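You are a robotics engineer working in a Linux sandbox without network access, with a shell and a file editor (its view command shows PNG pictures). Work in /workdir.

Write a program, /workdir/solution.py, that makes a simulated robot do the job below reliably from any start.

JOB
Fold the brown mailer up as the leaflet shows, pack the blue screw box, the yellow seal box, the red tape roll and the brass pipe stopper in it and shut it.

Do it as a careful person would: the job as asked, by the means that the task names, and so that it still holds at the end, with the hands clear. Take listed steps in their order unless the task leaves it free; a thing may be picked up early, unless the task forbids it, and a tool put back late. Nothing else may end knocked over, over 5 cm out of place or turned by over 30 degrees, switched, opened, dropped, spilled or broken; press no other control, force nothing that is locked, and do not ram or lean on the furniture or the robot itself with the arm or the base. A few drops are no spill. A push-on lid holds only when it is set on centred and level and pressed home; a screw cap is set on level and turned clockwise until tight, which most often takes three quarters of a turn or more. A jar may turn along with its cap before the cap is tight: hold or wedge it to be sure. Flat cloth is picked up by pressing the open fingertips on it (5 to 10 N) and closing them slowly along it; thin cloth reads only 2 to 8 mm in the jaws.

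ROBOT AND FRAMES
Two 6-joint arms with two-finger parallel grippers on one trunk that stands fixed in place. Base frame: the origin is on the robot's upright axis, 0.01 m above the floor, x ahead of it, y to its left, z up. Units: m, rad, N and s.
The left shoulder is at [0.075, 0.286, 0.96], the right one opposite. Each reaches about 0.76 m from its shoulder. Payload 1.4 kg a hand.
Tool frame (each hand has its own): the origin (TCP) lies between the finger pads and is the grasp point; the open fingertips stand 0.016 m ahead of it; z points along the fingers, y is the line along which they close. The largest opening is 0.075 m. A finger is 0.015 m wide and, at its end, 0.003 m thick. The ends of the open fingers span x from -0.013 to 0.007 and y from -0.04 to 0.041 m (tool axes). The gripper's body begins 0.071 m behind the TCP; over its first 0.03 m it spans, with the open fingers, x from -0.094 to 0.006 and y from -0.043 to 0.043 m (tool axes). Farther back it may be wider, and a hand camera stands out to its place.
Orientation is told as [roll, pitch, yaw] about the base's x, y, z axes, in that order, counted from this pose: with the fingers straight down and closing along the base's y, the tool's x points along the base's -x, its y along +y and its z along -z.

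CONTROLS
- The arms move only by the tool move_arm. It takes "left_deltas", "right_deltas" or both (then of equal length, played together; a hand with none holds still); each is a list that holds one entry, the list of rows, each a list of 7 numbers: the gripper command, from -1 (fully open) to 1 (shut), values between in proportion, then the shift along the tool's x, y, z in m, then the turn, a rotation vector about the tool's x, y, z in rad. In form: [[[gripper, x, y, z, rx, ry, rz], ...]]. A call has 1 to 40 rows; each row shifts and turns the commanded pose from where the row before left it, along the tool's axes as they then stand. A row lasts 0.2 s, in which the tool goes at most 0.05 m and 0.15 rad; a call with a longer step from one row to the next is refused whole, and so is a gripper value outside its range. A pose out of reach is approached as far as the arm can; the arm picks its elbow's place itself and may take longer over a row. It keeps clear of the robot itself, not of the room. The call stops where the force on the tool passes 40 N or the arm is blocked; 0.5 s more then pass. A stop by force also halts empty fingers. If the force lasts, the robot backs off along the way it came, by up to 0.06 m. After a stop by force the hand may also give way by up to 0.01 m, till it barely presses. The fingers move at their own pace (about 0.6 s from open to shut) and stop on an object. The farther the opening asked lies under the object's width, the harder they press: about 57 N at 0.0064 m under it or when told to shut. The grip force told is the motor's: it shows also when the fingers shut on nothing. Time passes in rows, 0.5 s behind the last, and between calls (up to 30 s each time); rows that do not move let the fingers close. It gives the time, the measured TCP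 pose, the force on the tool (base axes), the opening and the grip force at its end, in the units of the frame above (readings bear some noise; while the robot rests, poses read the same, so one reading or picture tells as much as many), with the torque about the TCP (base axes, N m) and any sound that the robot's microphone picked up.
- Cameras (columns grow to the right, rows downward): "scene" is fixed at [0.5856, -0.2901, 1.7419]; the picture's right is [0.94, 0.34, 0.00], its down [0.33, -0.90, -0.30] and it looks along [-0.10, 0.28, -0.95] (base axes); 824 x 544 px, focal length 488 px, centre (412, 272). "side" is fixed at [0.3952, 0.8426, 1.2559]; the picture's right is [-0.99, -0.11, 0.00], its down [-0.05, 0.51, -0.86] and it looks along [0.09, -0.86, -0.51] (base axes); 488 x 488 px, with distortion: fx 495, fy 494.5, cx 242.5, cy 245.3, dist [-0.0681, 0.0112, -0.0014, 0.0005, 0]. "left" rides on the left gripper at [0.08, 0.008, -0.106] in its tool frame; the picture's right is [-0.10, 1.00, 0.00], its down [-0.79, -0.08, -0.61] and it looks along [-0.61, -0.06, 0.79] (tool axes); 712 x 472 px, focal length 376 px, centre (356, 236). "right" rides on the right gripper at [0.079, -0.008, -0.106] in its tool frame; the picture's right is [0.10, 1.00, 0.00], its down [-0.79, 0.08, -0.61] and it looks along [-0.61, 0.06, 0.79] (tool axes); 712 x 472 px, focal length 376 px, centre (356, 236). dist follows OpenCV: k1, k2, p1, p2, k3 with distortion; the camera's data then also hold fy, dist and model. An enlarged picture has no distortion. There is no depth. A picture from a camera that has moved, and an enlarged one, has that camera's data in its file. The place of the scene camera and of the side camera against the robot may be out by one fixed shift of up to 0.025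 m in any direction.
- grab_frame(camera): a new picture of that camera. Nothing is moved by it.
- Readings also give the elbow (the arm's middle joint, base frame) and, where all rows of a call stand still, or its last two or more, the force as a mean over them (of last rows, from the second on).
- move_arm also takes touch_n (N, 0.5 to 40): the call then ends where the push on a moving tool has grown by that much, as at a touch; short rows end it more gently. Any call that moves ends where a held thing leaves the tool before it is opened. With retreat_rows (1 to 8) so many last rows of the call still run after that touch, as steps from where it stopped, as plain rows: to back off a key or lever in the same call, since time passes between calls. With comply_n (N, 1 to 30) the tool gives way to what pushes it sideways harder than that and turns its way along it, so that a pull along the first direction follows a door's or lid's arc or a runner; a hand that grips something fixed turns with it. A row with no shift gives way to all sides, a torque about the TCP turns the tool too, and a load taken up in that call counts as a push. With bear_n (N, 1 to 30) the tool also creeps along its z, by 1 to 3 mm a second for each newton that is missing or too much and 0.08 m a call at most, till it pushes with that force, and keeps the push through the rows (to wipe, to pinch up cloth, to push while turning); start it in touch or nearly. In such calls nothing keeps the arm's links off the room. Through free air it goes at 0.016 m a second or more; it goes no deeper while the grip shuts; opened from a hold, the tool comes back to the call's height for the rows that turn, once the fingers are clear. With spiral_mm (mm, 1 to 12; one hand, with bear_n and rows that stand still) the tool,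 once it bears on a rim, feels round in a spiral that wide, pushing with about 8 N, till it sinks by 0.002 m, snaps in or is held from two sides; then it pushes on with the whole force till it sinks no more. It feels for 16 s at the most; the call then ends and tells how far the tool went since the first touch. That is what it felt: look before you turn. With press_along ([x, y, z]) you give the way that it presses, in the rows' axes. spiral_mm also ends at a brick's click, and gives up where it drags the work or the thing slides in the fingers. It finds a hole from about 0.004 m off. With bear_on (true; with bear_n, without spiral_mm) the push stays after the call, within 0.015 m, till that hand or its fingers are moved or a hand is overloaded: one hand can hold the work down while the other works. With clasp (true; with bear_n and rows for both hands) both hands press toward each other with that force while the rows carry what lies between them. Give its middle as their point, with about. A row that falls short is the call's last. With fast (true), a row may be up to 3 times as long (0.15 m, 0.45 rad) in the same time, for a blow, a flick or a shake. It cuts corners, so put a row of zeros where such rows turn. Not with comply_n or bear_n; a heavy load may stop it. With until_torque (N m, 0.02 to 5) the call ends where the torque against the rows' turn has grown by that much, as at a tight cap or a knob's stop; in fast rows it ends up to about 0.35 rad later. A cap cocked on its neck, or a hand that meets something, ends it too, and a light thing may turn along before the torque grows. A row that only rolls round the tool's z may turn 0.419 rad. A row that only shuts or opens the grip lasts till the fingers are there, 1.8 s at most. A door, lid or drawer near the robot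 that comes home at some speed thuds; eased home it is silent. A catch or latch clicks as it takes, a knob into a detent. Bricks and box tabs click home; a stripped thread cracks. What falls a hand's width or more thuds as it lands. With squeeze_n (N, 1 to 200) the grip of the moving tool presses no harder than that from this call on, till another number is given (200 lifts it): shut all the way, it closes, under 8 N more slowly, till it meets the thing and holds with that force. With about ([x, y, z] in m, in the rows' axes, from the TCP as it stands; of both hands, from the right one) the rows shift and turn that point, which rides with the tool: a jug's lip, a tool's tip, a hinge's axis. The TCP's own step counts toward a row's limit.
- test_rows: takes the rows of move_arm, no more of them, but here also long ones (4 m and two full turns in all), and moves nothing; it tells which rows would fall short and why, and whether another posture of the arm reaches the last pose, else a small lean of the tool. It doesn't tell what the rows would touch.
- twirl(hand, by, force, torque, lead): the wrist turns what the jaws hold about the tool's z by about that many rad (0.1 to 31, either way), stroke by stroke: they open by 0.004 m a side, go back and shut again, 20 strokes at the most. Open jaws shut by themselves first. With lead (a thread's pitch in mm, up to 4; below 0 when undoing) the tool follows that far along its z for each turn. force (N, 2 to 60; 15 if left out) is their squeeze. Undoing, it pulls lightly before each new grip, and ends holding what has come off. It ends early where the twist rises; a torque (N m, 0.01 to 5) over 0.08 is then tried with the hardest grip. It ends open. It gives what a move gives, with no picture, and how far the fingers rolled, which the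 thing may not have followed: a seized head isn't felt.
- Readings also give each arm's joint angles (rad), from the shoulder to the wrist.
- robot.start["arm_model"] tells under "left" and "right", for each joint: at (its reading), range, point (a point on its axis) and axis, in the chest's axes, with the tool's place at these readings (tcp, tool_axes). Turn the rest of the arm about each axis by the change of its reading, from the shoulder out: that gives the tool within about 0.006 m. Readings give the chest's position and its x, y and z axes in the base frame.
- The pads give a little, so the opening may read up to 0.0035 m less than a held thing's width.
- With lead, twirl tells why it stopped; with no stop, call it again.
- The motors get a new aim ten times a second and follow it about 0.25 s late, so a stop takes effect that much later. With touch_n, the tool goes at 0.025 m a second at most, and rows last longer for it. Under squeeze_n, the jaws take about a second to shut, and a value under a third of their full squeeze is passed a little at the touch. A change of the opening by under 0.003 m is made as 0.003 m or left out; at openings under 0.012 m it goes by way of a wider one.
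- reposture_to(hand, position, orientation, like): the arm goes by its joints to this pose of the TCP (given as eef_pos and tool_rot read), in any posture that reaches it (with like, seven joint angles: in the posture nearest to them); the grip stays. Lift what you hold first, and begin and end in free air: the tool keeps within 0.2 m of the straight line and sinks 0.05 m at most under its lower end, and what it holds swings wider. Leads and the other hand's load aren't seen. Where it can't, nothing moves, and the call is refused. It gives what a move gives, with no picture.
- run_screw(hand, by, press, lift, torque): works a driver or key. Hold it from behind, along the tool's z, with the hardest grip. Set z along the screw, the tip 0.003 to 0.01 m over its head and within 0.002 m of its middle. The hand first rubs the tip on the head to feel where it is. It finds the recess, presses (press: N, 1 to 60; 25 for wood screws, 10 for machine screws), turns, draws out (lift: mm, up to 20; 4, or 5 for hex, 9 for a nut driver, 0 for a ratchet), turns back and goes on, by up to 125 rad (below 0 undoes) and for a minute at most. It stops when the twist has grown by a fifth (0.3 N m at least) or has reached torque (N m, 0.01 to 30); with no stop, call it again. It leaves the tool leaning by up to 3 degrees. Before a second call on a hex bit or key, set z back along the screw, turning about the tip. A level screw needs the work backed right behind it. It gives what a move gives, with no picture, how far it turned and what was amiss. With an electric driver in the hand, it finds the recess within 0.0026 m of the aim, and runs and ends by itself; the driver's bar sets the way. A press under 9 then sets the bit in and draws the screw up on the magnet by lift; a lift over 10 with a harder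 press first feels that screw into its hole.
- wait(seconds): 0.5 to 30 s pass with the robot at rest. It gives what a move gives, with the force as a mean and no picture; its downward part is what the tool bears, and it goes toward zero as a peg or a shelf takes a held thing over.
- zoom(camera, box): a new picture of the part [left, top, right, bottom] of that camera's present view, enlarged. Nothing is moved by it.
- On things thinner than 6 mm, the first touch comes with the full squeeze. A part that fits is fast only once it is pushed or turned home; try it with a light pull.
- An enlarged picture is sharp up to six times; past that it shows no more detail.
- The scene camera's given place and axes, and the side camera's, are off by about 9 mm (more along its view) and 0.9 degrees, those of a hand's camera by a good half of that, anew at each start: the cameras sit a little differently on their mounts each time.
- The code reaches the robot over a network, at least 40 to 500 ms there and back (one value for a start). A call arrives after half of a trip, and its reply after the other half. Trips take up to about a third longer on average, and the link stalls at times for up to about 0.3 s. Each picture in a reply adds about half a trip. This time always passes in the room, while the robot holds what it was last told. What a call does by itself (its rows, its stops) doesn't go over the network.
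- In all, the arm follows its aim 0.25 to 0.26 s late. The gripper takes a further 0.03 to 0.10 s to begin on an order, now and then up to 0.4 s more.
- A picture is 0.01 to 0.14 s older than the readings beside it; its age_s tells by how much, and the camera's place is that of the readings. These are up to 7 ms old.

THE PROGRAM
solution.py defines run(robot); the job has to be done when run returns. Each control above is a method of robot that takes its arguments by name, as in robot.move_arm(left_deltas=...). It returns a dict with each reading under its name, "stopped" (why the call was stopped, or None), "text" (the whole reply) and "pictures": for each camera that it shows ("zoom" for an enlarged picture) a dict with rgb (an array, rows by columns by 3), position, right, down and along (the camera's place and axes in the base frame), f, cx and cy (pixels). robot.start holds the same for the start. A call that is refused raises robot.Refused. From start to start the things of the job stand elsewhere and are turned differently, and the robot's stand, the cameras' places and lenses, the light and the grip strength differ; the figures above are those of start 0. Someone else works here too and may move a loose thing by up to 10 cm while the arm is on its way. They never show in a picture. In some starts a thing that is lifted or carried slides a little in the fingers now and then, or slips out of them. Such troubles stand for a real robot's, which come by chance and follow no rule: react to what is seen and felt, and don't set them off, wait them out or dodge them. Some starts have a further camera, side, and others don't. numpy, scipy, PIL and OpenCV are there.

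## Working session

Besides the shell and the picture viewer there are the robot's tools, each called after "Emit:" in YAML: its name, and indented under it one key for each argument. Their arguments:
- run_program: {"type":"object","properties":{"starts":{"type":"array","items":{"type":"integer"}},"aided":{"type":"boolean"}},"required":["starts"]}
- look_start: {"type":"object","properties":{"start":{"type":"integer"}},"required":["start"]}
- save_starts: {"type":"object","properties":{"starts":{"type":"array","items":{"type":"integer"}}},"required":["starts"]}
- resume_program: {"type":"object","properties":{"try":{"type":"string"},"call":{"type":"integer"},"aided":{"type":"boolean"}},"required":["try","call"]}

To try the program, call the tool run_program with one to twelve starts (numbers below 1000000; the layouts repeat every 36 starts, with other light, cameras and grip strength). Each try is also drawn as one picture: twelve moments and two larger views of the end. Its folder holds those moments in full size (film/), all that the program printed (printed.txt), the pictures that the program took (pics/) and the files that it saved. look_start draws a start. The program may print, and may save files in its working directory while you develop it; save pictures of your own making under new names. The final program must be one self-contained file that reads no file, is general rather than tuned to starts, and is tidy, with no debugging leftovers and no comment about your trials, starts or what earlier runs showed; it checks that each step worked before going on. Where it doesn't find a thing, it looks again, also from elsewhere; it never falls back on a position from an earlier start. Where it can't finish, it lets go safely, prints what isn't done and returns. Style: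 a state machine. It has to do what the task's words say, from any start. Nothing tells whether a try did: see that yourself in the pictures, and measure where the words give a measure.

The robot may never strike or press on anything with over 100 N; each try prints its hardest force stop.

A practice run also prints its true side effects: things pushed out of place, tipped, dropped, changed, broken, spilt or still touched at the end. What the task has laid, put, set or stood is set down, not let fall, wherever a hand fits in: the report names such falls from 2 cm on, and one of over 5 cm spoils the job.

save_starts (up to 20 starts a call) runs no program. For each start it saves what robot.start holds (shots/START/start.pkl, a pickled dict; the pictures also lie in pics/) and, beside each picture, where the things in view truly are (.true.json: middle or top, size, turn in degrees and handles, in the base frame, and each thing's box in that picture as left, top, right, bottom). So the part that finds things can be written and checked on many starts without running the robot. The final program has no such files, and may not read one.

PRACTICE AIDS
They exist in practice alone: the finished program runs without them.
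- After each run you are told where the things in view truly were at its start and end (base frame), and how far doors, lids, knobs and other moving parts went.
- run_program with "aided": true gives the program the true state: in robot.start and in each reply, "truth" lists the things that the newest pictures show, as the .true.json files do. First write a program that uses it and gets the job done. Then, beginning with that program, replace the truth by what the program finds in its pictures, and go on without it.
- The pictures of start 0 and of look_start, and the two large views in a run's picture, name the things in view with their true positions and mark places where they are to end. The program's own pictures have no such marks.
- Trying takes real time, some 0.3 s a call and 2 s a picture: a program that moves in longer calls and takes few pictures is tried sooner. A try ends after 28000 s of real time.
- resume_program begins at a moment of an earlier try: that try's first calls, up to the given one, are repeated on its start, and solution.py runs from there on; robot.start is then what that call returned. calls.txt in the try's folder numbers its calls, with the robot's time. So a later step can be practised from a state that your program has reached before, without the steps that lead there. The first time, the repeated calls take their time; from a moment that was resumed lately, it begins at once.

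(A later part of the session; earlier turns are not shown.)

```bash
cd /workdir && cat src/10_geometry.py src/20_arm.py src/30_mailer.py
```

```text
"""Folds a flat mailer blank into a box, packs four things into it and shuts it.

Lengths are in mm, forces in N; angles are in degrees except for joint angles.
"""
import re
from dataclasses import dataclass, field, replace
from itertools import product

import cv2
import numpy as np
from scipy import ndimage
from scipy.optimize import least_squares
from scipy.spatial.distance import cdist
from scipy.spatial.transform import Rotation

# ---------------------------------------------------------------- geometry

DEG = np.pi / 180
X, Y, Z = np.eye(3)


def sin(angle):
    return np.sin(angle * DEG)


def cos(angle):
    return np.cos(angle * DEG)


def dot(a, b):
    return (a * b).sum(-1)


def cross(a, b):
    a, b = np.asarray(a), np.asarray(b)
    return a[..., [1, 2, 0]] * b[..., [2, 0, 1]] - a[..., [2, 0, 1]] * b[..., [1, 2, 0]]


def norm(v):
    return np.sqrt(np.square(v).sum(-1))


def unit(v):
    v = np.asarray(v, float)
    return v / np.maximum(norm(v), 1e-9)[..., None]


def turn(axis, radians, origin=(0, 0, 0)):
    """Frames at origin, turned about the coordinate axis of that number."""
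    radians = np.asarray(radians, float)
    out = np.zeros(radians.shape + (4, 4))
    i, j = (axis + 1) % 3, (axis + 2) % 3
    out[..., axis, axis] = out[..., 3, 3] = 1
    out[..., i, i] = out[..., j, j] = np.cos(radians)
    out[..., j, i] = np.sin(radians)
    out[..., i, j] = -np.sin(radians)
    out[..., :3, 3] = origin
    return out


def shift(x=0., y=0., z=0.):
    return turn(0, 0, (x, y, z))


def level(x, y, z, yaw):
    return turn(2, yaw * DEG, (x, y, z))


def heading(frame):
    return np.arctan2(frame[1, 0], frame[0, 0]) / DEG


def axes(origin, x, z):
    """The frame with this z axis whose x axis lies nearest to the one given."""
    y = unit(cross(z, x))
    out = shift(*origin)
    out[:3, :3] = np.c_[cross(y, unit(z)), y, unit(z)]
    return out


def from_vector(v):
    out = shift(*v[:3])
    out[:3, :3] = Rotation.from_rotvec(np.asarray(v[3:6]) * DEG).as_matrix()
    return out


def to_vector(frame):
    return np.r_[frame[:3, 3], Rotation.from_matrix(frame[:3, :3]).as_rotvec() / DEG]


inv = np.linalg.inv


def apply(frame, points):
    return np.asarray(points, float) @ frame[:3, :3].T + frame[:3, 3]


def between(a, b, part):
    return a @ from_vector(to_vector(inv(a) @ b) * part)


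def box_distance(points, low, high):
    d = np.maximum(np.asarray(low) - points, points - np.asarray(high))
    return norm(np.maximum(d, 0)) + np.minimum(d.max(-1), 0)


class Setback(Exception):
    """A step did not work."""
# ---------------------------------------------------------------- arms

SIDES = ('left', 'right')
OPEN = 75
TIP = np.array([0, 0, 17.2])
PALM = np.array([7, 0, -66.])
SERVO = np.array([250, 300, 200, 12.8, 12.8, 10.2])         # N m / rad
FLEX = np.array([.04, .04, .04, .35, .45, .4]) * DEG        # behind the motors, per N m
PLAY = np.array([.1, .1, .15, .2, .2, .2]) * DEG
MASSES = [(1, 1.47, (0, 0, 130)), (2, .98, (120, 0, 55)), (3, .47, (60, 0, 50)),
          (4, .4, (35, 0, 0)), (5, .75, (5, 0, 75))]
TRUNK = [((-200, -432, 790), (166, 432, 882)), ((-140, -40, 0), (5, 40, 2000))]
FINGER = np.array([(1, 1, 12, 3), (3, 3, -4, 4), (-17, 3, -4, 4), (0, 6, -22, 6), (-33, 6, -22, 6),
                   (-2, 8, -40, 8), (-25, 8, -40, 8), (-49, 8, -40, 8), (-5, 11, -58, 11),
                   (-45, 11, -58, 11), (-85, 11, -62, 11), (-3, 13, -76, 12), (-45, 13, -76, 12),
                   (-87, 13, -76, 12)], float)
BLADES = 16     # so many of an arm's balls, the first ones, stand for the blades of the fingers


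@dataclass
class Step:
    """Where the tool shall truly be, the force that it shall exert with its point `at`, and a torque in N m."""
    pose: np.ndarray
    width: float
    force: np.ndarray = field(default_factory=lambda: np.zeros(3))
    at: np.ndarray = field(default_factory=lambda: TIP)
    angles: dict = field(default_factory=dict)      # the folds that have changed by this step
    torque: np.ndarray = field(default_factory=lambda: np.zeros(3))

    def moved(self, by):
        return replace(self, pose=by @ self.pose)

    def back(self, distance, width):
        return replace(self, pose=self.pose @ shift(z=-distance), width=width, force=np.zeros(3))

    def folding(self, angles):
        return replace(self, angles=angles)


def rod(a, b, radius, count):
    return np.c_[np.linspace(a, b, count), np.full(count, radius)]


def carried(frames, point):
    return (frames[..., :3, :3] @ np.asarray(point, float)[..., None])[..., 0] + frames[..., :3, 3]


class Arm:
    """Kinematics, give and calibration of one arm; all of it works on stacks of poses too."""

    def __init__(self, side, start):
        self.side = side
        self.sign = 1 if side == 'left' else -1
        self.shoulder = np.array([60, 300 * self.sign, 960.])
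        self.low, self.high = np.delete(start['arm_model'][side]['range'], 2, 0).T
        self.offset, self.flex, self.tip = np.zeros(6), FLEX, TIP
        self.note(start)
        self.mount = inv(self.read) @ camera_pose(start['pictures'][side])
        self.drawn_mount = self.mount.copy()
        self.order, self.opening = self.read, self.width

    def note(self, reply):
        def reading(name):
            return np.array(reply[f'{self.side}_{name}'])
        self.read = shift(*reading('eef_pos') * 1000)
        self.read[:3, :3] = Rotation.from_euler('xyz', reading('tool_rot')).as_matrix() * [-1, 1, -1]
        self.force, self.torque = reading('ft_force'), reading('wrist_torque')
        self.width = float(reading('width')) * 1000

    def links(self, q):
        s, q = self.sign, np.moveaxis(q, -1, 0)
        out = [turn(2, -s * q[0], self.shoulder)]
        for step in (turn(1, q[1], (20, 0, 0)), turn(1, q[2] - np.pi / 2, (0, 0, 264)),
                     turn(1, q[3], (245, 0, 60)), turn(2, s * (q[4] - np.pi / 2), (74, 0, 0)),
                     turn(1, np.pi / 2) @ turn(2, -s * q[5]), shift(44, 0, 166.3)):
            out.append(out[-1] @ step)
        return out

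    def tool(self, q):
        return self.links(q)[-1]

    def joints(self, pose):
        s, x, z = self.sign, pose[..., :3, 0], pose[..., :3, 2]
        wrist = pose[..., :3, 3] - 44 * x - 166.3 * z - self.shoulder
        outward = unit(wrist * [1, 1, 0])
        across = cross(Z, outward)
        lean = np.clip(dot(z, across), -1, 1)
        link = unit(z - lean[..., None] * across)
        under = cross(across, link)
        far, high = dot(wrist - 74 * link, outward) - 20, (wrist - 74 * link)[..., 2]
        upper, fore = 264, np.hypot(245, 60)
        bend = np.arccos(np.clip((far ** 2 + high ** 2 - upper ** 2 - fore ** 2) / (2 * upper * fore), -1, 1))
        second = np.arctan2(far, high) - np.arctan2(fore * np.sin(bend), upper + fore * np.cos(bend))
        third = bend + np.arctan2(60, 245)
        return np.stack([-s * np.arctan2(outward[..., 1], outward[..., 0]), second, third,
                         np.arctan2(-link[..., 2], dot(link, outward)) - second - third + np.pi / 2,
                         np.pi / 2 + s * np.arcsin(lean),
                         -s * np.arctan2(dot(cross(under, x), z), dot(under, x))], -1)

    def leeway(self, q):
        """How far, in rad, the joints are from their stops and the elbow from being stretched."""
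        return np.minimum(np.minimum(q - self.low, self.high - q).min(-1), q[..., 2] - .5)

    def torques(self, links, point, force, torque=(0, 0, 0)):
        s = self.sign
        lines = [(2, -s), (1, 1), (1, 1), (1, 1), (2, s), (2, -s)]
        return np.stack([k * dot(link[..., :3, i], cross(point - link[..., :3, 3], force) / 1000 + torque)
                         for link, (i, k) in zip(links, lines)], -1)

    def sag(self, q, load=0.):
        """What the joints truly stand at beyond their readings."""
        links = self.links(q)
        for k, mass, centre in MASSES:
            load = load + self.torques(links, carried(links[k], centre), -9.81 * mass * Z) * (np.arange(6) <= k)
        return self.offset + self.flex * load + PLAY * np.tanh(load / .2)

    def pose(self, loaded=True):
        """The tool's true pose by the last readings."""
        q = self.joints(self.read)
        load = self.torques(self.links(q), self.read[:3, 3], self.force, self.torque)
        return self.tool(q + self.sag(q, load * loaded))

    def aim(self, steps):
        """For each step the true joint angles, and those that have to be ordered for it."""
        poses = np.array([step.pose for step in steps])
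        q = self.joints(poses)
        load = self.torques(self.links(q), carried(poses, [step.at for step in steps]),
                            -np.array([step.force for step in steps]), -np.array([step.torque for step in steps]))
        return q, q - self.sag(q, load) - load / SERVO

    def balls(self, q, width):
        """Centres and radii of balls that cover the arm, from the fingertips up."""
        half = np.r_[FINGER + [0, width / 2, 0, 0],
                     [(x, y, -76, 12) for x in (-3, -30, -60, -87) for y in (10, 32)]]
        hand = np.r_[np.stack([half, half * [1, -1, 1, 1]], 1).reshape(-1, 4),
                     rod((-44, 0, -105), (-44, 0, -170), 30, 4), rod((0, 0, -125), (60, 0, -125), 8, 4),
                     [(89, 0, -118, 24)]]
        parts = [(6, hand), (3, rod((74, 0, 45), (74, 0, 85), 32, 3)), (3, rod((0, 0, 0), (40, 0, 50), 38, 3)),
                 (2, rod((10, 0, 60), (215, 0, 60), 35, 7)), (1, rod((0, 0, 90), (0, 0, 264), 42, 5))]
        links = self.links(q)
        return (np.concatenate([carried(links[k][..., None, :, :], part[:, :3]) for k, part in parts], -2),
                np.concatenate([part[:, 3] for _, part in parts]))
# ---------------------------------------------------------------- the mailer
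# Its frame lies in the middle of the base: x toward the right wall, y toward the lid, z up.

CARD = 2.8
SIGN = {'left': -1, 'right': 1}


@dataclass
class Panel:
    parent: str
    pivot: tuple        # a point on the crease
    outward: tuple      # from the crease across the panel, as the blank lies flat
    outline: list       # counterclockwise


def mirrored(outline):
    return [(-x, y) for x, y in reversed(outline)]


def cut_panels():
    def whole(half):
        return half + mirrored(half)
    panels = {
        'base': Panel('', (0, 0), (0, 1), whole([(93.2, -56.5), (93.2, 56.5)])),
        'front wall': Panel('base', (0, -56.5), (0, -1),
                            whole([(4, -110.8), (8, -113.5), (11, -120.7), (90, -120.7), (90, -56.5)])),
        'back wall': Panel('base', (0, 56.5), (0, 1), whole([(90, 56.5), (90, 121.5)])),
        'lid': Panel('back wall', (0, 121.5), (0, 1), whole([(82, 121.5), (82, 231.3)])),
        'tuck': Panel('lid', (0, 231.3), (0, 1),
                      whole([(77.3, 231.3), (77.3, 269), (75.7, 277), (71.4, 283.4), (65, 287.8), (57, 289.3)]))}
    ear = [(90, 59.5), (138, 59.5), (142, 63.5), (142, 102.7), (117.8, 116.8), (90, 118.7)]
    right = {
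        'front ear': ('front wall', (90, -80), [(x, -y) for x, y in reversed(ear)]),
        'back ear': ('back wall', (90, 80), ear),
        'outer wall': ('base', (93.2, 0),
                       [(93.2, -56.5), (97, -57.7), (158.2, -57.7), (158.2, 57.7), (97, 57.7), (93.2, 56.5)]),
        'wall top': ('{} outer wall', (158.2, 0), [(158.2, -53.7), (165.2, -53.5), (165.2, 53.5), (158.2, 53.7)]),
        'inner wall': ('{} wall top', (165.2, 0), [(165.2, -53.5), (227, -50.7), (227, 50.7), (165.2, 53.5)]),
        'wing': ('lid', (82, 187), [(82, 123.7), (91, 125), (100, 128.5), (109.5, 135), (119, 144),
                                    (128.5, 156), (137.7, 170.5), (137.7, 204.5), (82, 224)])}
    for (side, k), (name, (parent, (x, y), outline)) in product(SIGN.items(), right.items()):
        panels[f'{side} {name}'] = Panel(parent.format(side), (k * x, y), (k, 0),
                                         outline if k > 0 else mirrored(outline))
    return panels


PANELS = cut_panels()
NAMES = list(PANELS)
SLOTS = [[(x, y), (x, y + 23.6), (x + 4.7, y + 23.6), (x + 4.7, y)] for x in (-88.7, 84) for y in (-41.3, 17.7)]


def draw_plan():
    """The number of the panel at each half millimetre of the flat blank, or -1."""
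    plan = np.full((1200, 1200), -1, np.int16)
    for number, outline in [*enumerate(panel.outline for panel in PANELS.values()), *product([-1], SLOTS)]:
        cv2.fillPoly(plan, [np.round(np.array(outline) * 2 + 600).astype(np.int32)], number)
    return plan


PLAN = draw_plan()


def panel_at(points):
    column, row = np.moveaxis(np.clip(np.round(points[..., :2] * 2 + 600), 0, 1199).astype(int), -1, 0)
    return PLAN[row, column]


def sample_edges():
    """Points along the rims of all panels: panel number, place, outward direction, cut or crease."""
    rows = []
    for number, outline in [*enumerate(panel.outline for panel in PANELS.values()), *product([0], SLOTS)]:
        corners = np.c_[outline, np.zeros(len(outline))]
        for a, b in zip(corners, np.roll(corners, -1, 0)):
            along = unit(b - a)
            if norm(b - a) > 8:
                rows += [(number, *a + along * s, *cross(along, Z)) for s in np.arange(2, norm(b - a) - 1.5, 3)]
    rows = np.array(rows)
    rows = rows[(abs(rows[:, 1]) < 226) | (abs(abs(rows[:, 2]) - 29.5) > 13)]       # leave the tabs out
    return rows[:, 0].astype(int), rows[:, 1:4], rows[:, 4:], panel_at(rows[:, 1:4] + rows[:, 4:]) < 0


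EDGE_PANEL, EDGE_POINT, EDGE_OUT, EDGE_CUT = sample_edges()


def panel_frames(angles):
    """What takes each panel from its place in the flat blank to where these fold angles put it."""
    frames = {'': np.eye(4)}
    for name, panel in PANELS.items():
        x, y = panel.outward
        fold = turn(abs(x), (y - x) * angles.get(name, 0) * DEG, (*panel.pivot, 0))
        frames[name] = frames[panel.parent] @ fold @ shift(-panel.pivot[0], -panel.pivot[1])
    return np.array([frames[name] for name in NAMES])


def first_hit(frames, eye, points):
    """Where the rays from the eye through the points first meet card: 1 is at the point."""
    nearest = np.full(len(points), np.inf)
    for number, back in enumerate(inv(frames)):
        start, way = apply(back, eye), (points - eye) @ back[:3, :3].T
        part = -start[2] / np.where(abs(way[:, 2]) < 1e-9, 1e-9, way[:, 2])
        hit = (part > 0) & (panel_at(start + part[:, None] * way) == number)
        nearest = np.minimum(nearest, np.where(hit, part, np.inf))
    return nearest


BOUNDS = np.array([[[[*pick(panel.outline, 0), k * CARD / 2]] for panel in PANELS.values()]
                   for pick, k in ((np.min, -1), (np.max, 1))])


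def card_distance(frames, points):
    local = (points.reshape(-1, 3) - frames[:, None, :3, 3]) @ frames[:, :3, :3]
    return box_distance(local, *BOUNDS).min(0).reshape(points.shape[:-1])


def span(name):
    """How far a panel reaches from its crease."""
    panel = PANELS[name]
    return dot(np.subtract(panel.outline, panel.pivot), panel.outward).max()


def crease(name, angles=None, along=0):
    """The frame of a panel's crease: x outward in its parent's plane, y along it, z to the inside."""
    panel = PANELS[name]
    parent = panel_frames(angles or {})[NAMES.index(panel.parent)]
    return parent @ axes((*panel.pivot, 0), (*panel.outward, 0), Z) @ shift(y=along)


def rest_after(angle):
    """The angle to which a crease springs back from this one."""
    return max(0, .6 * (angle - 15))


def moment(name, angle, rest=0):
    """The N mm that it takes to bend a crease on from its rest to this angle."""
    length = np.ptp(dot(np.array(PANELS[name].outline), PANELS[name].outward[::-1]))
    return 2.8 * length * (angle - max(rest, rest_after(angle))) * DEG
```

```bash
cd /workdir && cat src/40_vision.py src/50_cell.py
```

```text
# ---------------------------------------------------------------- pictures

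BROWN = .34     # log(red / blue) of the card beyond that of grey things


def camera_pose(picture):
    return axes(np.array(picture['position']) * 1000, picture['right'], picture['along'])


class View:
    """A picture with its camera and its colour features."""

    def __init__(self, picture, pose):
        self.pose, self.rgb = pose, np.asarray(picture['rgb'])
        self.focal = np.array([picture['f'], picture.get('fy') or picture['f']])
        self.centre = np.array([picture['cx'], picture['cy']])
        self.size = np.array(self.rgb.shape[1::-1])
        if picture.get('dist') is not None:
            lens = np.r_[np.c_[np.diag(self.focal), self.centre - .5], [Z]]
            self.rgb = cv2.undistort(self.rgb, lens, np.array(picture['dist'], float))
        red, green, blue = np.moveaxis(cv2.GaussianBlur(self.rgb.astype(np.float32), (0, 0), .7) + 3, -1, 0)
        self.light = np.log((red + green + blue) / 3)
        warm, fresh = np.log(red / blue), np.log(green / np.sqrt(red * blue))
        sound = (green > 60) & (red < 250)
        counts = ndimage.gaussian_filter1d(np.histogram(warm[sound], 100, (-.2, .8))[0] * 1., 2) + 1
        grey = -.195 + .01 * np.argmax(np.sqrt(counts[:50]) + np.sqrt(counts[34:84]))
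        self.warm, self.fresh = warm - np.float32(grey), fresh - np.median(fresh[sound])
        likely = (abs(self.fresh) < .1) & (self.warm < 2 * BROWN)
        self.card = np.clip(self.warm / BROWN, 0, 1) * likely
        self.brown = red - np.float32(np.exp(grey)) * blue
        self.seen = np.ones(red.shape, np.float32)

    def project(self, points, pose=None):
        local = apply(inv(self.pose if pose is None else pose), points)
        depth = local[..., 2]
        return self.centre + self.focal * local[..., :2] / np.maximum(depth, 1)[..., None], depth

    def rays(self, pixels):
        flat = (np.asarray(pixels, float) - self.centre) / self.focal
        return np.concatenate([flat, np.ones(flat.shape[:-1] + (1,))], -1) @ self.pose[:3, :3].T

    def on_plane(self, pixels, height):
        rays = self.rays(pixels)
        return self.pose[:3, 3] + rays * ((height - self.pose[2, 3]) / np.minimum(rays[..., 2:], -1e-3))

    @staticmethod
    def sample(image, pixels):
        pixels = np.clip(pixels - .5, -9, 9999).astype(np.float32)
        return cv2.remap(image, pixels.reshape(len(pixels), -1, 2), None, cv2.INTER_LINEAR).reshape(pixels.shape[:-1])

    def hide_balls(self, centres, radii):
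        for pixel, depth, radius in zip(*self.project(centres), radii):
            if depth > radius + 20:
                cv2.circle(self.seen, pixel.astype(int).tolist(), int(self.focal[0] * (radius + 14) / depth), 0, -1)

    def hide_hand(self, tool, width):
        blade = [(7, -1, 17), (-6, -1, 17), (7, 4, 17), (-6, 4, 17),
                 (7, -1, -66), (-80, -1, -66), (7, 26, -66), (-80, 26, -66)]
        body = list(product((9, -99), (-max(44, width / 2 + 26), max(44, width / 2 + 26)), (-63, -110)))
        for corners in [(np.array(blade) + [0, width / 2, 0]) * [1, k, 1] for k in (1, -1)] + [body]:
            hull = cv2.convexHull(self.project(apply(tool, corners))[0].astype(np.int32))
            cv2.fillPoly(self.seen, [hull], 0)
            cv2.polylines(self.seen, [hull], True, 0, 9)


def find_apex(view, near):
    """The pixel of the fingertip that points up the picture near this one."""
    left, top = int(near[0]) - 36, int(near[1]) - 36
    patch = cv2.GaussianBlur(view.rgb[top:top + 84, left:left + 72, 0].astype(np.float32), (0, 0), .6)
    patch = cv2.resize(patch, None, fx=4, fy=4, interpolation=cv2.INTER_CUBIC)
    dark, bright = np.percentile(patch[-40:], 10), np.median(patch[:120])
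    limit = dark + .4 * (bright - dark)
    for _ in range(3):
        labels, _ = ndimage.label(cv2.morphologyEx((patch < limit).astype(np.uint8), cv2.MORPH_OPEN,
                                                   cv2.getStructuringElement(cv2.MORPH_ELLIPSE, (13, 13))))
        counts = np.bincount(labels[-1], minlength=2)[1:]
        rows, columns = np.nonzero(labels == counts.argmax() + 1)
        if not counts.any() or rows.min() < 8:
            return None
        end = rows.min()
        crown = columns[rows < end + 14]
        middle = int(crown.mean())
        dark = np.median(patch[rows, columns][rows < end + 50])
        bright = np.median(patch[max(0, end - 24):end - 6, max(0, middle - 24):middle + 24])
        limit = (dark + bright) / 2
    if bright < 1.5 * dark or np.ptp(crown) > 44:
        return None
    return np.array([left + (crown.mean() + .5) / 4, top + np.sort(rows)[12] / 4])


def find_camera_place(view, mount):
    """Where on the tool the hand's camera sits, by the tips of the open fingers."""
    tips = np.array([(6, -OPEN / 2 - 1.5, 15.5), (6, OPEN / 2 + 1.5, 15.5)])
    pixels = [find_apex(view, near) for near in view.project(tips, mount)[0]]
    if any(pixel is None for pixel in pixels):
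        return None
    rays = view.rays(pixels) @ view.pose[:3, :3] @ mount[:3, :3].T
    lengths = np.linalg.lstsq(np.c_[-rays[0], rays[1]], tips[1] - tips[0], rcond=None)[0]
    return (tips - rays * lengths[:, None]).mean(0)


class Rims:
    """The rims of the mailer that a view should show: outlines, and cut edges in front of card."""

    def __init__(self, view, place, angles, only=None):
        frames, eye = place @ panel_frames(angles), view.pose[:3, 3]
        index = np.flatnonzero(np.isin(EDGE_PANEL, only)) if only else np.arange(len(EDGE_PANEL))
        own = frames[EDGE_PANEL[index]]
        middle, face = carried(own, EDGE_POINT[index]), own[:, :3, 2]
        out = carried(own, EDGE_OUT[index]) - own[:, :3, 3]
        raised = middle[:, 2] > place[2, 3] + 6
        bare = EDGE_CUT[index] & raised & (dot(out, unit(eye - middle)) > .3)
        lift = np.sign(dot(face, eye - middle)) * CARD / 2 * ~bare
        points = middle + face * lift[:, None]
        pixel, depth = view.project(points)
        normal = unit((view.project(points + cross(face, out))[0] - pixel)[:, ::-1] * [-1, 1])
        normal *= np.sign(dot(normal, view.project(points + out)[0] - pixel))[:, None]
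        shown = (depth > 30) & (view.sample(view.seen, pixel) > .9) & (first_hit(frames, eye, points) > 1 - 5 / depth)
        beside = normal * np.clip(2 * view.focal[0] / np.maximum(depth, 1), 2, 5)[:, None]
        outer, inner = (np.isfinite(first_hit(frames, eye, eye + view.rays(pixel + k * beside))) for k in (1, -2))
        outline = inner & ~outer
        keep = shown & (outline | bare)
        self.panel, self.flat = EDGE_PANEL[index][keep], (EDGE_POINT[index] + lift[:, None] * Z)[keep]
        self.pixel, self.normal, self.outline, self.depth = pixel[keep], normal[keep], outline[keep], depth[keep]

    def search(self, view, reach):
        """For each rim point how many pixels outward the picture shows it, and how clearly."""
        blur = max(1., reach / 10)
        steps = np.arange(-reach - 3 * blur - 4, reach + 3 * blur + 4.1, .5)
        line = self.pixel[:, None] + self.normal[:, None] * steps[:, None]
        beside = 1.5 * self.normal[:, None, ::-1] * [-1, 1]

        def profile(image, sigma, order=0):
            values = sum(view.sample(image, line + k * beside) for k in (-1, 0, 1)) / 3
            return ndimage.gaussian_filter1d(values, 2 * sigma, 1, order) * (5 * sigma) ** order
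        step = np.clip(-profile(view.card, blur + 1, 1), 0, 1)
        sharp = -profile(view.brown, blur, 1) / np.maximum(profile(view.brown, blur).max(1, keepdims=True), 8)
        groove = profile(view.light, max(blur, 2), 2) * profile(view.card, 5) * .8
        score = np.where(self.outline[:, None], np.minimum(3 * step, 1) * sharp, groove)
        score *= (profile(view.seen, blur + 1) > .97) * (abs(steps) <= reach)
        rows, best = np.arange(len(score)), (score * (1 - .4 * (steps / reach) ** 2)).argmax(1)
        before, peak, after = (score[rows, best + k] for k in (-1, 0, 1))
        fine = np.clip(.25 * (before - after) / np.minimum(before - 2 * peak + after, -1e-6), -.5, .5)
        return steps[best] + fine, peak * (before > 0) * (after > 0)


def find_mailer(view, place, angles, reach, turns):
    """The mailer's rough place on the table, up to reach away and turned by one of the turns."""
    cell, half = 3, 120
    span = np.arange(-half - reach // cell, half + reach // cell + 1) * cell
    ground = apply(place, np.stack([*np.meshgrid(span, span), np.zeros((len(span),) * 2)], -1))
    pixels, depth = view.project(ground)
    shown = (np.clip(4 * view.sample(view.card, pixels) - 2, -1, 1) * view.sample(view.seen, pixels) * (depth > 30))
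    inner = ground[reach // cell:, reach // cell:][:2 * half + 1, :2 * half + 1]
    shape = np.isfinite(first_hit(place @ panel_frames(angles), view.pose[:3, 3], inner.reshape(-1, 3)))
    shape = shape.reshape(inner.shape[:2]).astype(np.float32)
    found = []
    for angle in turns:
        turned = cv2.warpAffine(shape, cv2.getRotationMatrix2D((half, half), -float(angle), 1), shape.shape)
        scores = cv2.matchTemplate(shown.astype(np.float32), turned, cv2.TM_CCORR)
        away = span[half:len(span) - half]
        scores -= .5 * np.hypot(*np.meshgrid(away, away)) + abs(angle)
        row, column = np.unravel_index(scores.argmax(), scores.shape)
        found.append((scores.max(), away[column], away[row], 0, angle))
    return place @ level(*max(found)[1:])


def find_angle(view, place, angles, name, choices):
    """Of the choices, the fold angle at which the picture shows most of that panel's rims."""
    scores = []
    for angle in choices:
        rims = Rims(view, place, {**angles, name: angle}, [NAMES.index(name)])
        scores.append((np.minimum(rims.search(view, 5)[1], .6) - .15).sum() if len(rims.panel) else 0)
    return choices[np.argmax(scores)], max(scores)


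@dataclass
class Fit:
    place: np.ndarray
    angles: dict
    matched: np.ndarray     # rim points of each panel that the picture shows where they should be
    share: float            # of all rim points that it should show


def fit_mailer(view, place, angles, doubt, free=(), reaches=(14, 8, 4, 3, 3)):
    """Moves the mailer's place, within about doubt, and the free angles onto the picture's edges."""
    def state(v):
        return place @ from_vector(v), {**angles, **{n: angles.get(n, 0) + d for n, d in zip(loose, v[6:])}}
    loose = {**{name: 1 for name, angle in angles.items() if abs(angle) > 5}, **dict.fromkeys(free, 10)}
    spread = np.r_[doubt, list(loose.values())]
    v = np.zeros(len(spread))
    for reach in reaches:
        rims = Rims(view, *state(v))
        if len(rims.panel) < 10:
            return Fit(place, angles, np.zeros(len(NAMES)), 0)
        offset, clarity = rims.search(view, reach)
        target = rims.pixel + rims.normal * offset[:, None]
        weight = (clarity > .25) * np.where(rims.outline, 1, .5)

        def misses(v):
            moved, folds = state(v)
            points = carried((moved @ panel_frames(folds))[rims.panel], rims.flat)
            return np.r_[dot(view.project(points)[0] - target, rims.normal) * weight, 2 * v / spread]

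        def loss(squares):
            out = np.array([np.log1p(squares), 1 / (1 + squares), 0 * squares])
            out[0, -len(v):], out[1, -len(v):] = squares[-len(v):], 1
            return out
        v = least_squares(misses, v, loss=loss, f_scale=reach / 5, max_nfev=8).x
    good = (weight > 0) & (abs(misses(v)[:-len(v)]) < 1.5)
    return Fit(*state(v), np.bincount(rims.panel[good], minlength=len(NAMES)), good.mean())
# ---------------------------------------------------------------- moving and looking

def other(side):
    return SIDES[side == 'left']


class Cell:
    """The robot at the table, and what it knows about the mailer."""

    def __init__(self, robot):
        self.robot = robot
        self.arms = {side: Arm(side, robot.start) for side in SIDES}
        self.place = level(380, 0, 750, 0)      # the middle of the arms' reach: where the search begins
        self.height = self.place[2, 3]
        self.angles = {}
        self.scene_error = np.eye(4)
        self.shots = []
        self.heard = ''

    def call(self, name, **arguments):
        reply = getattr(self.robot, name)(**arguments)
        for side, arm in self.arms.items():
            if side + '_eef_pos' in reply:
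                arm.note(reply)
        return reply

    def send(self, orders, pace, spin, **options):
        """Plays lists of (pose, opening), one for each hand, with at most pace and spin to a row."""
        marks = {side: [(self.arms[side].order, None)] for side in orders}
        for k in range(max(map(len, orders.values()))):
            goals = {side: path[min(k, len(path) - 1)] for side, path in orders.items()}
            ways = [to_vector(inv(marks[side][-1][0]) @ goals[side][0]) for side in orders]
            count = int(max(max(norm(way[:3]) / pace, norm(way[3:]) / spin) for way in ways) - 1e-6) + 1
            for side, (pose, opening) in goals.items():
                marks[side] += [(between(marks[side][-1][0], pose, (i + 1) / count), opening) for i in range(count)]
        rows = {side + '_deltas': [[[float(np.clip(1 - 2 * opening / OPEN, -1, 1)),
                                     *(to_vector(inv(last) @ pose) * np.repeat([.001, DEG], 3)).tolist()]
                                    for (last, _), (pose, opening) in zip(path, path[1:41])]]
                for side, path in marks.items()}
        reply = self.call('move_arm', **rows, **options)
        self.heard += str(reply.get('heard', ''))
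        trouble = reply['stopped'] or 'out of reach' in reply['text'] and 'a pose was out of reach'
        eased = re.search(r'row (\d+).*left the tool', trouble or '')     # card that gives way feels like a loss
        done = int(eased[1]) if eased else 40
        rest = {side: path[done + 1:] or path[-1:] for side, path in marks.items()}
        for side, arm in self.arms.items():
            if side in marks:
                arm.order, arm.opening = marks[side][:done + 1][-1]
            if reply['stopped'] or trouble and side in marks:
                rest.setdefault(side, [(arm.order, arm.opening)])
                arm.order = arm.read
        if trouble and not eased:
            raise Setback(trouble)
        if eased or max(map(len, marks.values())) > done + 1:
            self.send(rest, pace, spin)

    def move(self, paths, pace=12, spin=6, squeeze=200):
        """Takes each hand named in paths through its steps."""
        orders = {}
        for side, steps in paths.items():
            arm = self.arms[side]
            q = arm.aim(steps)[1]
            if arm.leeway(q).min() < .005 or self.room(side, q, steps[0].width, None) < 0:
                raise Setback(f'the {side} arm cannot make this move')
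            orders[side] = [(pose, step.width) for pose, step in zip(arm.tool(q), steps)]
        self.send(orders, pace, spin, squeeze_n=squeeze)

    def sweep(self, side, steps=None):
        """Centres and radii of balls that cover an arm along these steps, or as it stands."""
        arm = self.arms[side]
        q = np.concatenate(arm.aim(steps)) if steps else arm.joints(np.array([arm.read, arm.order]))
        centres, radii = arm.balls(q, max(step.width for step in steps) if steps else arm.width)
        return centres.reshape(-1, 3), np.tile(radii, len(q))

    def room(self, side, q, width, beside):
        """The least distance of the arm, at these joint angles, from the trunk and from the balls beside it."""
        centres, radii = self.arms[side].balls(q, width)
        nearest = np.min([box_distance(centres, *box) for box in TRUNK], 0)
        if beside:
            apart = cdist(centres.reshape(-1, 3), beside[0]) - beside[1]
            nearest = np.minimum(nearest, apart.min(1).reshape(nearest.shape) - 4)
        return (nearest - radii).min()

    def clearance(self, side, q, width, first=0, angles=None):
        """The least distance of the arm's balls, from the first on, from the table and the mailer."""
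        centres, radii = self.arms[side].balls(q, width)
        frames = self.place @ panel_frames({**self.angles, **(angles or {})})
        nearest = np.minimum(card_distance(frames, centres), centres[..., 2] - self.place[2, 3])
        return (nearest - radii)[..., first:].min()

    def ease(self, side, steps, beside=None):
        """How comfortably a hand can make these steps, its fingers touching the work; below 0 it cannot."""
        arm, width = self.arms[side], max(step.width for step in steps)
        leeway = arm.leeway(arm.joints(np.array([step.pose for step in steps]))).min()
        if leeway < 0:
            return leeway - 1
        true, ordered = arm.aim(steps)
        both = np.r_[true, ordered]
        return min(arm.leeway(both).min(), self.room(side, both, width, beside) / 150,
                   *(self.clearance(side, q, step.width, BLADES, step.angles) / 50 for q, step in zip(true, steps)))

    def travel(self, side, step):
        """Takes a hand through free air to a step."""
        arm = self.arms[side]
        start, end = arm.joints(arm.order), arm.aim([step])[1][0]
        width = max(arm.width, step.width)

        def free(q):
            return min(self.room(side, q, width, self.sweep(other(side))), arm.leeway(q).min() * 500,
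                       self.clearance(side, q + arm.offset, width))

        def raised(q, height):
            pose = arm.tool(q)
            inward = unit((arm.shoulder - pose[:3, 3]) * [1, 1, 0]) * height * .3
            return np.clip(arm.joints(shift(*inward + height * Z) @ pose), arm.low + .05, arm.high - .05)
        need, chance = min(15, free(start) - 2, free(end) - 2), np.random.default_rng(0)
        routes = [[]] + [[raised(start, a), raised(end, b)]
                         for a, b in sorted(product((0, 50, 110, 180), repeat=2), key=sum)]
        routes += [[raised(start, 50), raised((start + end) / 2, 120) + chance.normal(0, .4, 6), raised(end, 50)]
                   for _ in range(60)]
        for route in routes:
            marks = [start, *route, end]
            path = np.concatenate([np.linspace(a, b, int(abs(b - a).max() / .09) + 2)[1:]
                                   for a, b in zip(marks, marks[1:])])
            if free(path) >= need:
                self.send({side: [(pose, step.width) for pose in arm.tool(path)]}, 48, 8.4, squeeze_n=200)
                if norm(to_vector(inv(arm.order) @ arm.read) / np.repeat([8, 3], 3)) > 1:
                    arm.order = arm.read
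                return
        raise Setback(f'the {side} arm finds no free way')

    def park(self, side):
        arm = self.arms[side]
        pose = level(150, 580 * arm.sign, 1000, 69 * arm.sign) @ turn(1, np.pi)
        if norm(arm.pose(False)[:3, 3] - pose[:3, 3]) > 40:
            self.travel(side, Step(pose, OPEN))

    def view(self, camera, box=None):
        """A new picture, with the parts that the robot hides marked."""
        reply = (self.call('grab_frame', camera=camera) if box is None else
                 self.call('zoom', camera=camera, box=[int(edge) for edge in box]))
        picture = reply['pictures'][camera if box is None else 'zoom']
        if camera in SIDES:
            arm = self.arms[camera]
            view = View(picture, arm.pose(False) @ arm.mount)
            view.hide_hand(arm.pose(False), arm.width)
        else:
            view = View(picture, self.scene_error @ camera_pose(picture))
            corners = view.project(np.array(list(product(*zip(*TRUNK[0])))))[0]
            cv2.fillPoly(view.seen, [cv2.convexHull(corners[1::2].astype(np.int32))], 0)
        for side, arm in self.arms.items():
            if side != camera:
                view.hide_balls(*arm.balls(arm.joints(arm.pose(False)), arm.width))
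        return view

    def overhead(self, point, radius):
        """An enlarged picture from the scene camera of what lies within radius of a point."""
        picture = self.robot.start['pictures']['scene']
        size = np.array(picture['rgb'].shape[1::-1])
        x, y, depth = apply(inv(self.scene_error @ camera_pose(picture)), point)
        half = size / size[1] * min(radius * picture['f'] / depth, size[1] / 2 - 1)
        middle = np.clip([picture['cx'], picture['cy']] + picture['f'] * np.array([x, y]) / depth, half, size - half)
        return self.view('scene', [*middle - half, *middle + half])

    def match(self, view, free=None, doubt=(10, 10, 1, .15, .15, 4)):
        """The best fit of the mailer to a view; free names panels and the angles that they may have."""
        flat, fits = level(*self.place[:2, 3], self.height, heading(self.place)), []
        for reach, turns in ((0, [0]), (45, range(-12, 13, 2)), (150, range(-40, 41, 2))):
            place, angles = find_mailer(view, flat, self.angles, reach, turns) if reach else flat, dict(self.angles)
            if free:
                place = fit_mailer(view, place, angles, doubt, (), (14, 8, 4)).place
                for name, choices in free.items():
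                    angles[name] = find_angle(view, place, angles, name, choices)[0]
            fits.append(fit_mailer(view, place, angles, doubt, list(free or ()), (14, 8, 4, 3, 3)[bool(free):]))
            if fits[-1].share > .75:
                break
        return max(fits, key=lambda fit: fit.share * fit.matched.sum() ** .5)

    def look(self, camera, free=None):
        """Brings the mailer's place, and the free angles, up to date; tells whether it was recognised."""
        view = self.view(camera) if camera in SIDES else self.overhead(apply(self.place, (0, 50, 0)), 260)
        fit = self.match(view, free)
        if fit.share < .55 or fit.matched.sum() < 40:
            return None
        self.place, self.angles = fit.place, fit.angles
        return fit

    def gauge(self, side, pose):
        """Takes one picture of the flat blank for the calibration of the arms."""
        arm = self.arms[side]
        self.travel(side, Step(pose, OPEN))
        view = self.view(side)
        flat = level(*self.place[:3, 3], heading(self.place))
        fits = [fit_mailer(view, find_mailer(view, shift(z=rise) @ flat, {}, 75, range(-12, 13, 2)), {},
                           (20, 20, 20, 4, 4, 4), (), (30, 20, 14, 8, 4, 3, 3))
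                for rise in ((0,) if any(shot[0] == side for shot in self.shots) else (-25, 0, 25))]
        fit = max(fits, key=lambda fit: fit.share)
        if fit.share > .7 and fit.matched.sum() > 80:
            self.shots.append((side, arm.joints(arm.read), inv(fit.place) @ view.pose,
                               find_camera_place(view, arm.drawn_mount)))
            self.calibrate()

    def calibrate(self):
        """Fits the joints' offsets, the cameras' mounts and the blank's place to the pictures taken."""
        for side, arm in self.arms.items():
            places = [shot[3] for shot in self.shots if shot[0] == side and shot[3] is not None]
            if places:
                arm.drawn_mount[:3, 3] = np.median(places, 0)
        rough, tips = level(*self.place[:3, 3], heading(self.place)), shift(6, 0, 15.5)

        def misses(v):
            self.place, out = rough @ level(*v[30:]), [v[:30] / np.tile(np.repeat([3, .3, .4], [6, 6, 3]), 2)]
            for arm, part in zip(self.arms.values(), v[:30].reshape(2, 15)):
                arm.offset, arm.flex = part[:6] * DEG, FLEX * (1 + part[6:12])
                arm.mount = tips @ from_vector([0, 0, 0, *part[12:]]) @ inv(tips) @ arm.drawn_mount
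                shots = [shot for shot in self.shots if shot[0] == arm.side]
                if shots:
                    q = np.array([shot[1] for shot in shots])
                    seen = self.place @ np.array([shot[2] for shot in shots]) @ inv(arm.mount)
                    out += [to_vector(d) / np.repeat([1, .3], 3) for d in inv(arm.tool(q + arm.sag(q))) @ seen]
            return np.concatenate(out)
        misses(least_squares(misses, np.zeros(34), loss='soft_l1', f_scale=2, max_nfev=12).x)
```

```bash
cd /workdir && sed -n 1,300p src/60_hands.py
```

```text
# ---------------------------------------------------------------- what the hands do

FACE = CARD / 2 + .1    # of the card above its middle
WALL = 9.8             # thickness of a finished side wall
HOVER = 60
GAUGING = [(-40, 0, 130, 0, -10, 0), (0, 0, 70, 60, -10, 0), (0, 0, 60, -60, -10, 0), (0, 0, 70, 0, -35, 0),
           (-30, 0, 70, 0, -10, 35), (-30, 0, 70, 0, -10, -35), (-100, 60, 60, 0, 0, 0), (-100, -60, 60, 0, 0, 0)]


@dataclass
class Jaws:
    """A hand that works across a crease: it closes in the x-z plane of a frame on the mailer."""
    cell: Cell
    side: str
    local: np.ndarray
    flip: int       # the camera is on this side along the crease
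    pitch: float    # the fingers point this far along the crease
    trim: np.ndarray = field(default_factory=lambda: np.zeros(3))
    ease: float = 0

    @property
    def frame(self):
        return self.cell.place @ self.local @ shift(*self.trim)

    @property
    def arm(self):
        return self.cell.arms[self.side]

    def __call__(self, tilt, width, finger, x, z, force=(0, 0), grip=None, y=0):
        """The step with the tip of the inner (-1) or outer (1) finger, or their middle (0), at x and z.

        With no tilt the fingers point along -z; a positive tilt turns them toward x.
        """
        down = np.array([sin(tilt), 0, -cos(tilt)])
        pose = axes(np.array([x, y, z]) - 5 * abs(sin(self.pitch)) * down,
                    self.flip * (Y * cos(self.pitch) - down * sin(self.pitch)),
                    down * cos(self.pitch) + Y * sin(self.pitch))
        at = self.arm.tip + Y * self.flip * finger * width / 2
        return Step(self.frame @ pose @ shift(*-at), width if grip is None else grip,
                    self.frame[:3, :3] @ [force[0], 0, force[1]], at)

    def on_flap(self, angle, radius, push=0, grip=0, y=0):
        """The step with the fingers on both faces of the flap, this far from its crease."""
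        return self(angle - 90, CARD, 0, radius * cos(angle), radius * sin(angle), (0, -push), grip, y)

    def sweeping(self, name, angle, share=1., out=0, grip=None, radius=38, lean=0):
        """The step with one fingertip pushing the flap's back and the other one closing in behind its parent."""
        push = share * moment(name, angle, self.cell.angles.get(name, 0)) / radius
        force = push * np.array([-np.interp(angle, (120, 160), (1, 0)) * sin(angle), max(0, cos(angle))])
        z = radius * sin(angle) + FACE - 4 * max(0, cos(angle)) + 3 * force[1]      # the parent gives way
        return self(-90 - lean, max(6, z + np.interp(angle, (80, 100, 120), (20, 10, 1.5))) / cos(lean), -1,
                    radius * cos(angle) + FACE + out, z, force, grip).folding({name: max(0, angle)})

    def palming(self, tilt, width, point, push):
        """The step with the edge of the palm pressing down on a point."""
        step = self(tilt, width, 0, 0, 0, (0, -push))
        return replace(step.moved(shift(*apply(self.frame, point) - apply(step.pose, PALM))), at=PALM)

    def palm(self):
        return apply(inv(self.frame) @ self.arm.pose(), PALM)

    def move(self, steps, **options):
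        self.cell.move({self.side: steps}, **options)

    def tip(self, finger=0):
        return apply(inv(self.frame) @ self.arm.pose(), self.arm.tip + Y * self.flip * finger * self.arm.width / 2)

    def tilt(self):
        x, _, z = (inv(self.frame) @ self.arm.pose())[:3, 1] * self.flip
        return np.arctan2(z, x) / DEG

    def force(self):
        return -self.arm.force @ self.frame[:3, :3]

    def land(self, tilt, width, finger, x, z=FACE):
        """Sets the fingertips down on the work and corrects its height by what they find."""
        self.move([self(tilt, width, finger, x, z + 6)])
        for _ in range(3):
            goal = self(tilt, width, finger, x, z - 1, (0, -7))
            self.move([self(tilt, width, finger, x, z), goal], pace=4)
            above = self.tip()[2] - apply(inv(self.frame) @ goal.pose, self.arm.tip)[2]
            self.trim[2] += np.clip(above - 1, -6, 6)
            if self.force()[2] < -5:
                return
        raise Setback('the fingertips find nothing to stand on')


class Hands(Cell):
    """The ways in which one hand, or both, work the card."""

    def options(self, frames, steps, sides=SIDES, pitches=range(-40, 41, 10), flips=(1, -1), beside=None):
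        """The hands and their bearings, beginning with those that make the steps most comfortably."""
        rated = []
        for side, local, flip, pitch in product(sides, frames, flips, pitches):
            jaws = Jaws(self, side, local, flip, pitch)
            jaws.ease = self.ease(side, steps(jaws), beside)
            rated.append(jaws)
        return sorted(rated, key=lambda jaws: abs(jaws.pitch - np.mean(pitches)) / 600
                      - min(jaws.ease, .2) - jaws.ease / 100)

    def choose(self, frames, steps, **choices):
        """The best hand for steps that it makes alone; the other one goes out of its way."""
        jaws = self.options(frames, steps, **choices)[0]
        if jaws.ease < 0:
            raise Setback('no hand reaches the work')
        self.park(other(jaws.side))
        return jaws

    def choose_pair(self, frames, steps, spots, push=22, **choices):
        """The best hand for the steps; the other one presses the blank to the table at one of the spots."""
        def pressing(jaws):
            return [jaws(0, 60, 0, 0, 85), jaws(0, 60, 0, 0, FACE, (0, -push)).folding(work[-1].angles)]
        pairs, workers = [(-1, None, None)], self.options(frames, steps, **choices)
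        for rank, jaws in enumerate(workers):
            if jaws.ease < 0 or sum(better.side == jaws.side for better in workers[:rank]) > 3:
                continue
            work = steps(jaws)
            holder = self.options([level(*spot, 0, yaw) for spot, yaw in product(spots, range(0, 180, 45))], pressing,
                                  [other(jaws.side)], range(-40, 41, 20), beside=self.sweep(jaws.side, work))[0]
            pairs.append((min(jaws.ease, holder.ease), jaws, holder))
            if pairs[-1][0] > .1:
                break
        ease, jaws, holder = max(pairs, key=lambda pair: pair[0])
        if ease < 0:
            raise Setback('the hands do not reach the work together')
        self.park(jaws.side)
        self.travel(holder.side, pressing(holder)[0])
        holder.land(0, 60, 0, 0)
        holder.move(pressing(holder)[1:])
        return jaws, holder

    def withdraw(self, side):
        """Eases a hand that presses on something, and lifts it off."""
        arm = self.arms[side]
        pose = arm.pose()
        inward = unit((arm.shoulder - pose[:3, 3]) * [1, 1, 0])
        ways = [[Step(shift(*way * far) @ pose, arm.width) for far in (2, 40, 80)]
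                for way in (Z, -pose[:3, 2], Z + .4 * inward, Z + .4 * X)]
        self.move({side: max(ways, key=lambda steps: min(.05, self.ease(side, steps[1:], self.sweep(other(side)))))},
                  pace=20)

    def release(self, side, width):
        """Eases a hand that holds something, opens it and lifts it off."""
        arm = self.arms[side]
        self.move({side: [Step(arm.pose(), opening) for opening in [arm.opening] * 3 + [width] * 2]})
        self.withdraw(side)

    def along(self, step, name, angles):
        """The step moved along with a panel as the folds go on to these angles."""
        angles = {**step.angles, **angles}
        before, after = (self.place @ panel_frames({**self.angles, **folds})[NAMES.index(name)]
                         for folds in (step.angles, angles))
        return step.moved(after @ inv(before)).folding(angles)

    def survey(self):
        """Finds the flat blank, and calibrates the arms and all cameras on it."""
        def from_above():
            for side in SIDES:
                self.park(side)
            self.place = find_mailer(self.view('scene'), self.place, {}, 300, range(-180, 180, 5))
            fit = self.match(self.overhead(apply(self.place, (0, 60, 0)), 280), doubt=(30, 30, 30, 1, 1, 10))
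            if fit.share < .6:
                raise Setback('the blank is not to be seen')
            return fit.place
        self.shots = []
        seen = from_above()
        self.place = level(*seen[:3, 3], heading(seen))
        for side, arm in self.arms.items():
            for x, y, z, yaw, pitch, roll in GAUGING:
                outward = heading(axes(X, self.place[:3, 3] - arm.shoulder, Z))
                pose = (level(*self.place[:3, 3], outward) @ turn(1, pitch * DEG, (x, y, z))
                        @ turn(0, roll * DEG) @ turn(2, yaw * DEG) @ turn(1, np.pi))
                if self.ease(side, [Step(pose, OPEN)]) > .1:
                    self.gauge(side, pose)
            self.park(side)
        place, self.height = self.place, self.place[2, 3]
        moved = norm(to_vector(inv(seen) @ from_above())[[0, 1, 5]])
        self.p('survey', [sum(shot[0] == side for shot in self.shots) for side in SIDES], fm(moved), fm(to_vector(place)), *[fm(np.std([to_vector(inv(a.tool(s[1]+a.sag(s[1])))@place@s[2]@inv(a.mount)) for s in self.shots if s[0]==a.side],0)[:3],1)+' |' for a in self.arms.values()])
        if moved > 4 or any(sum(shot[0] == side for shot in self.shots) < 4 for side in SIDES):
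            raise Setback('the blank was moved, or the hands saw too little of it')
        self.place, self.scene_error = place, place @ inv(seen) @ self.scene_error

    def feel_tips(self, side):
        """Learns by touching the base how far the fingertips stand out."""
        jaws = self.choose([level(0, 0, 0, yaw) for yaw in (0, 90)], lambda jaws: [jaws(0, 30, 0, 0, z) for z in (0, 60)],
                           sides=[side], pitches=range(-30, 31, 15))
        self.travel(side, jaws(0, 30, 0, 0, 40))
        jaws.land(0, 30, 0, 0)
        jaws.arm.tip, jaws.trim = jaws.arm.tip + jaws.trim, np.zeros(3)
        jaws.move([jaws(0, 30, 0, 0, z) for z in (5, HOVER)], pace=20)

    def slide(self, goal):
        """Drags the blank over the table with a fingertip of each hand, as far toward the goal as they reach."""
        def dragging(jaws):
            first = jaws(0, 10, 0, 0, FACE)
            track = [apply(between(self.place, goal, part) @ jaws.local, (0, 0, 0)) for part in np.linspace(0, 1, 5)]
            return [first.back(70, 10)] + [
                replace(first.moved(shift(*point - track[0])), force=5 * unit(point - last) - 14 * Z)
                for last, point in zip(track[:1] + track, track)]
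        frames = panel_frames(self.angles)
        spots = [spot for spot in np.array([(130, 0), (-130, 0), (60, 0), (-60, 0), (50, -90), (-50, -90),
                                            (40, 90), (-40, 90), (60, 175), (-60, 175)])
                 if frames[panel_at(spot)][2, 2] > .999]
        for share in (1, .6, .6, .6):
            goal = between(self.place, goal, share)
            able = [[jaws for spot in spots
                     for jaws in self.options([level(*spot, 0, 90 - heading(self.place) - 30 * SIGN[side])], dragging,
                                              [side], (-20, 0, 20), [1])[:1] if jaws.ease > .05] for side in SIDES]
            pairs = [(min(norm(left.local[:2, 3] - right.local[:2, 3]) / 1000, left.ease,
                          self.ease('right', dragging(right), self.sweep('left', dragging(left)))), left, right)
                     for left, right in product(*able)]
            ease, *hands = max(pairs, key=lambda pair: pair[0], default=[0])
            if ease > .1:
                break
        else:
            raise Setback('the hands cannot drag the blank')
        self.p('slide', share, ease, *[(jaws.local[:2, 3], jaws.pitch) for jaws in hands])
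        self.park('right')
        for jaws in hands:
            self.travel(jaws.side, dragging(jaws)[0])
            jaws.land(0, 10, 0, 0)
        self.move({jaws.side: dragging(jaws)[1:] for jaws in hands}, pace=10)
        self.place = goal
        for side in SIDES:
            self.withdraw(side)
        self.look('left')

    def tow(self, goal):
        """Draws the mailer over the table to the goal by its standing front wall."""
        def steps(jaws):
            over, beside, held = (jaws.on_flap(self.angles['front wall'], radius, 0, grip)
                                  for radius, grip in ((95, 50), (40, 44), (40, 0)))
            ways = [between(self.place, goal, part) @ inv(self.place) for part in np.linspace(0, 1, 6)]
            return [over, beside, *(held.moved(way) for way in ways), beside.moved(ways[-1]), over.moved(ways[-1])]
        jaws = self.choose(grips('front wall'), steps, pitches=range(-20, 21, 10))
        path = steps(jaws)
        self.travel(jaws.side, path[0])
        jaws.move(path[1:2])
        jaws.move(path[2:3] * 3)
        self.expect_card(jaws)
        jaws.move(path[3:-2] + path[-3:-2] * 2 + path[-2:-1] * 2 + path[-1:])
        self.place = goal

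    def lift(self, name):
        """Stands on the parent with one finger, catches the flap's edge with the other and tips it up."""
        length, top = span(name), 48
        press, squeeze = (20, 10) if 'ear' in name else (23, 14) if 'inner' in name else (25, 18)
        width = min(OPEN, length + 16)
        inner, flat = (length - width) * .58, -CARD / width / DEG
        jaws = self.choose(grips(name), lambda jaws: [jaws(0, OPEN, -1, inner, HOVER)] + [
            jaws(tilt, length, -1, 0, FACE, (0, -press)) for tilt in (0, top)], pitches=range(-30, 31, 10))
        self.travel(jaws.side, jaws(0, OPEN, -1, inner, HOVER))
        self.look(jaws.side)
        tilt = flat - .8
        jaws.land(tilt, width, -1, inner)
        for _ in range(3):
            jaws.move([jaws(tilt, width, -1, inner, FACE, (0, -press))], pace=8)
            jaws.trim[2] -= np.clip((jaws.force()[2] + press) / 3.5, -3, 3)
            if abs(jaws.tilt() - flat) < .8:
                break
            tilt -= np.clip(jaws.tilt() - flat, -1, 1)
        jaws.move([jaws(tilt + more, length - inner, -1, inner, FACE, (0, -press), length + 2)
                   for more in (0, 0, .3, .6)], squeeze=squeeze)
        width = jaws.arm.width
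        jaws.move([jaws(top * part, width + (length - 3 - width) * part, -1, inner + (width - length) * part,
                        FACE + part, (-.2 * squeeze * sin(top * part), -press), 0)
                   for part in np.r_[-.02, np.linspace(.02, 1, 12)]], squeeze=squeeze)
        width, inner, rest = jaws.arm.width, jaws.tip(-1)[0] - 1, rest_after(top) - 2
        if width > length - 12:
            back = [jaws(top + (rest - top) * part, width + (length + 3 - width) * part, -1, inner, FACE + 1,
                         (0, -press + (press - 3) * part)) for part in np.linspace(0, 1, 5)]
            back += [jaws(rest, length + 6, -1, inner - 1, 4), jaws(rest / 2, OPEN, -1, inner - 7, 10)]
        else:
            back = [jaws(jaws.tilt(), width, -1, inner, 20)]
        jaws.move(back + [jaws(0, OPEN, -1, -10, HOVER + 10)])
        self.look(jaws.side, {name: range(0, 50, 4)})

    def pinching(self, jaws, name, tilt, depth=20, spare=7):
        """The steps that straddle a raised flap, and those that close on it, which turns it to 90 + tilt."""
        length, start = span(name), self.angles[name]
        depth = min(depth, (length * sin(start) - 1 - spare * abs(sin(tilt))) / cos(tilt))

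        def closing(angle, push, more=None, deep=depth):
            width = min(OPEN, depth * np.tan((90 + tilt - angle) * DEG) + CARD)
            return jaws(tilt, width, 1, length * cos(angle) + deep * sin(tilt) + FACE,
                        length * sin(angle) - deep * cos(tilt), (0, -push),
                        min(OPEN, width + more) if more else 0).folding({name: angle})
        return ([closing(start, 0, 2 * spare + 10, -20), closing(start, 0, 2 * spare)],
                [closing(start, 0)] * 3 + [closing(start + (90 + tilt - start) * part ** 1.5, 3)
                                           for part in np.linspace(.2, 1, 8)])

    def pinch(self, jaws, name, tilt):
        """Takes a raised flap by its faces; gives the grip's distance from the crease."""
        straddle, close = self.pinching(jaws, name, tilt)
        self.travel(jaws.side, straddle[0])
        jaws.move(straddle[1:])
        jaws.move(close, squeeze=25)
        jaws.move(close[-1:] * 2)
        self.expect_card(jaws)
        return jaws.tip()[2] / cos(tilt) - 5 * abs(sin(jaws.pitch))
```

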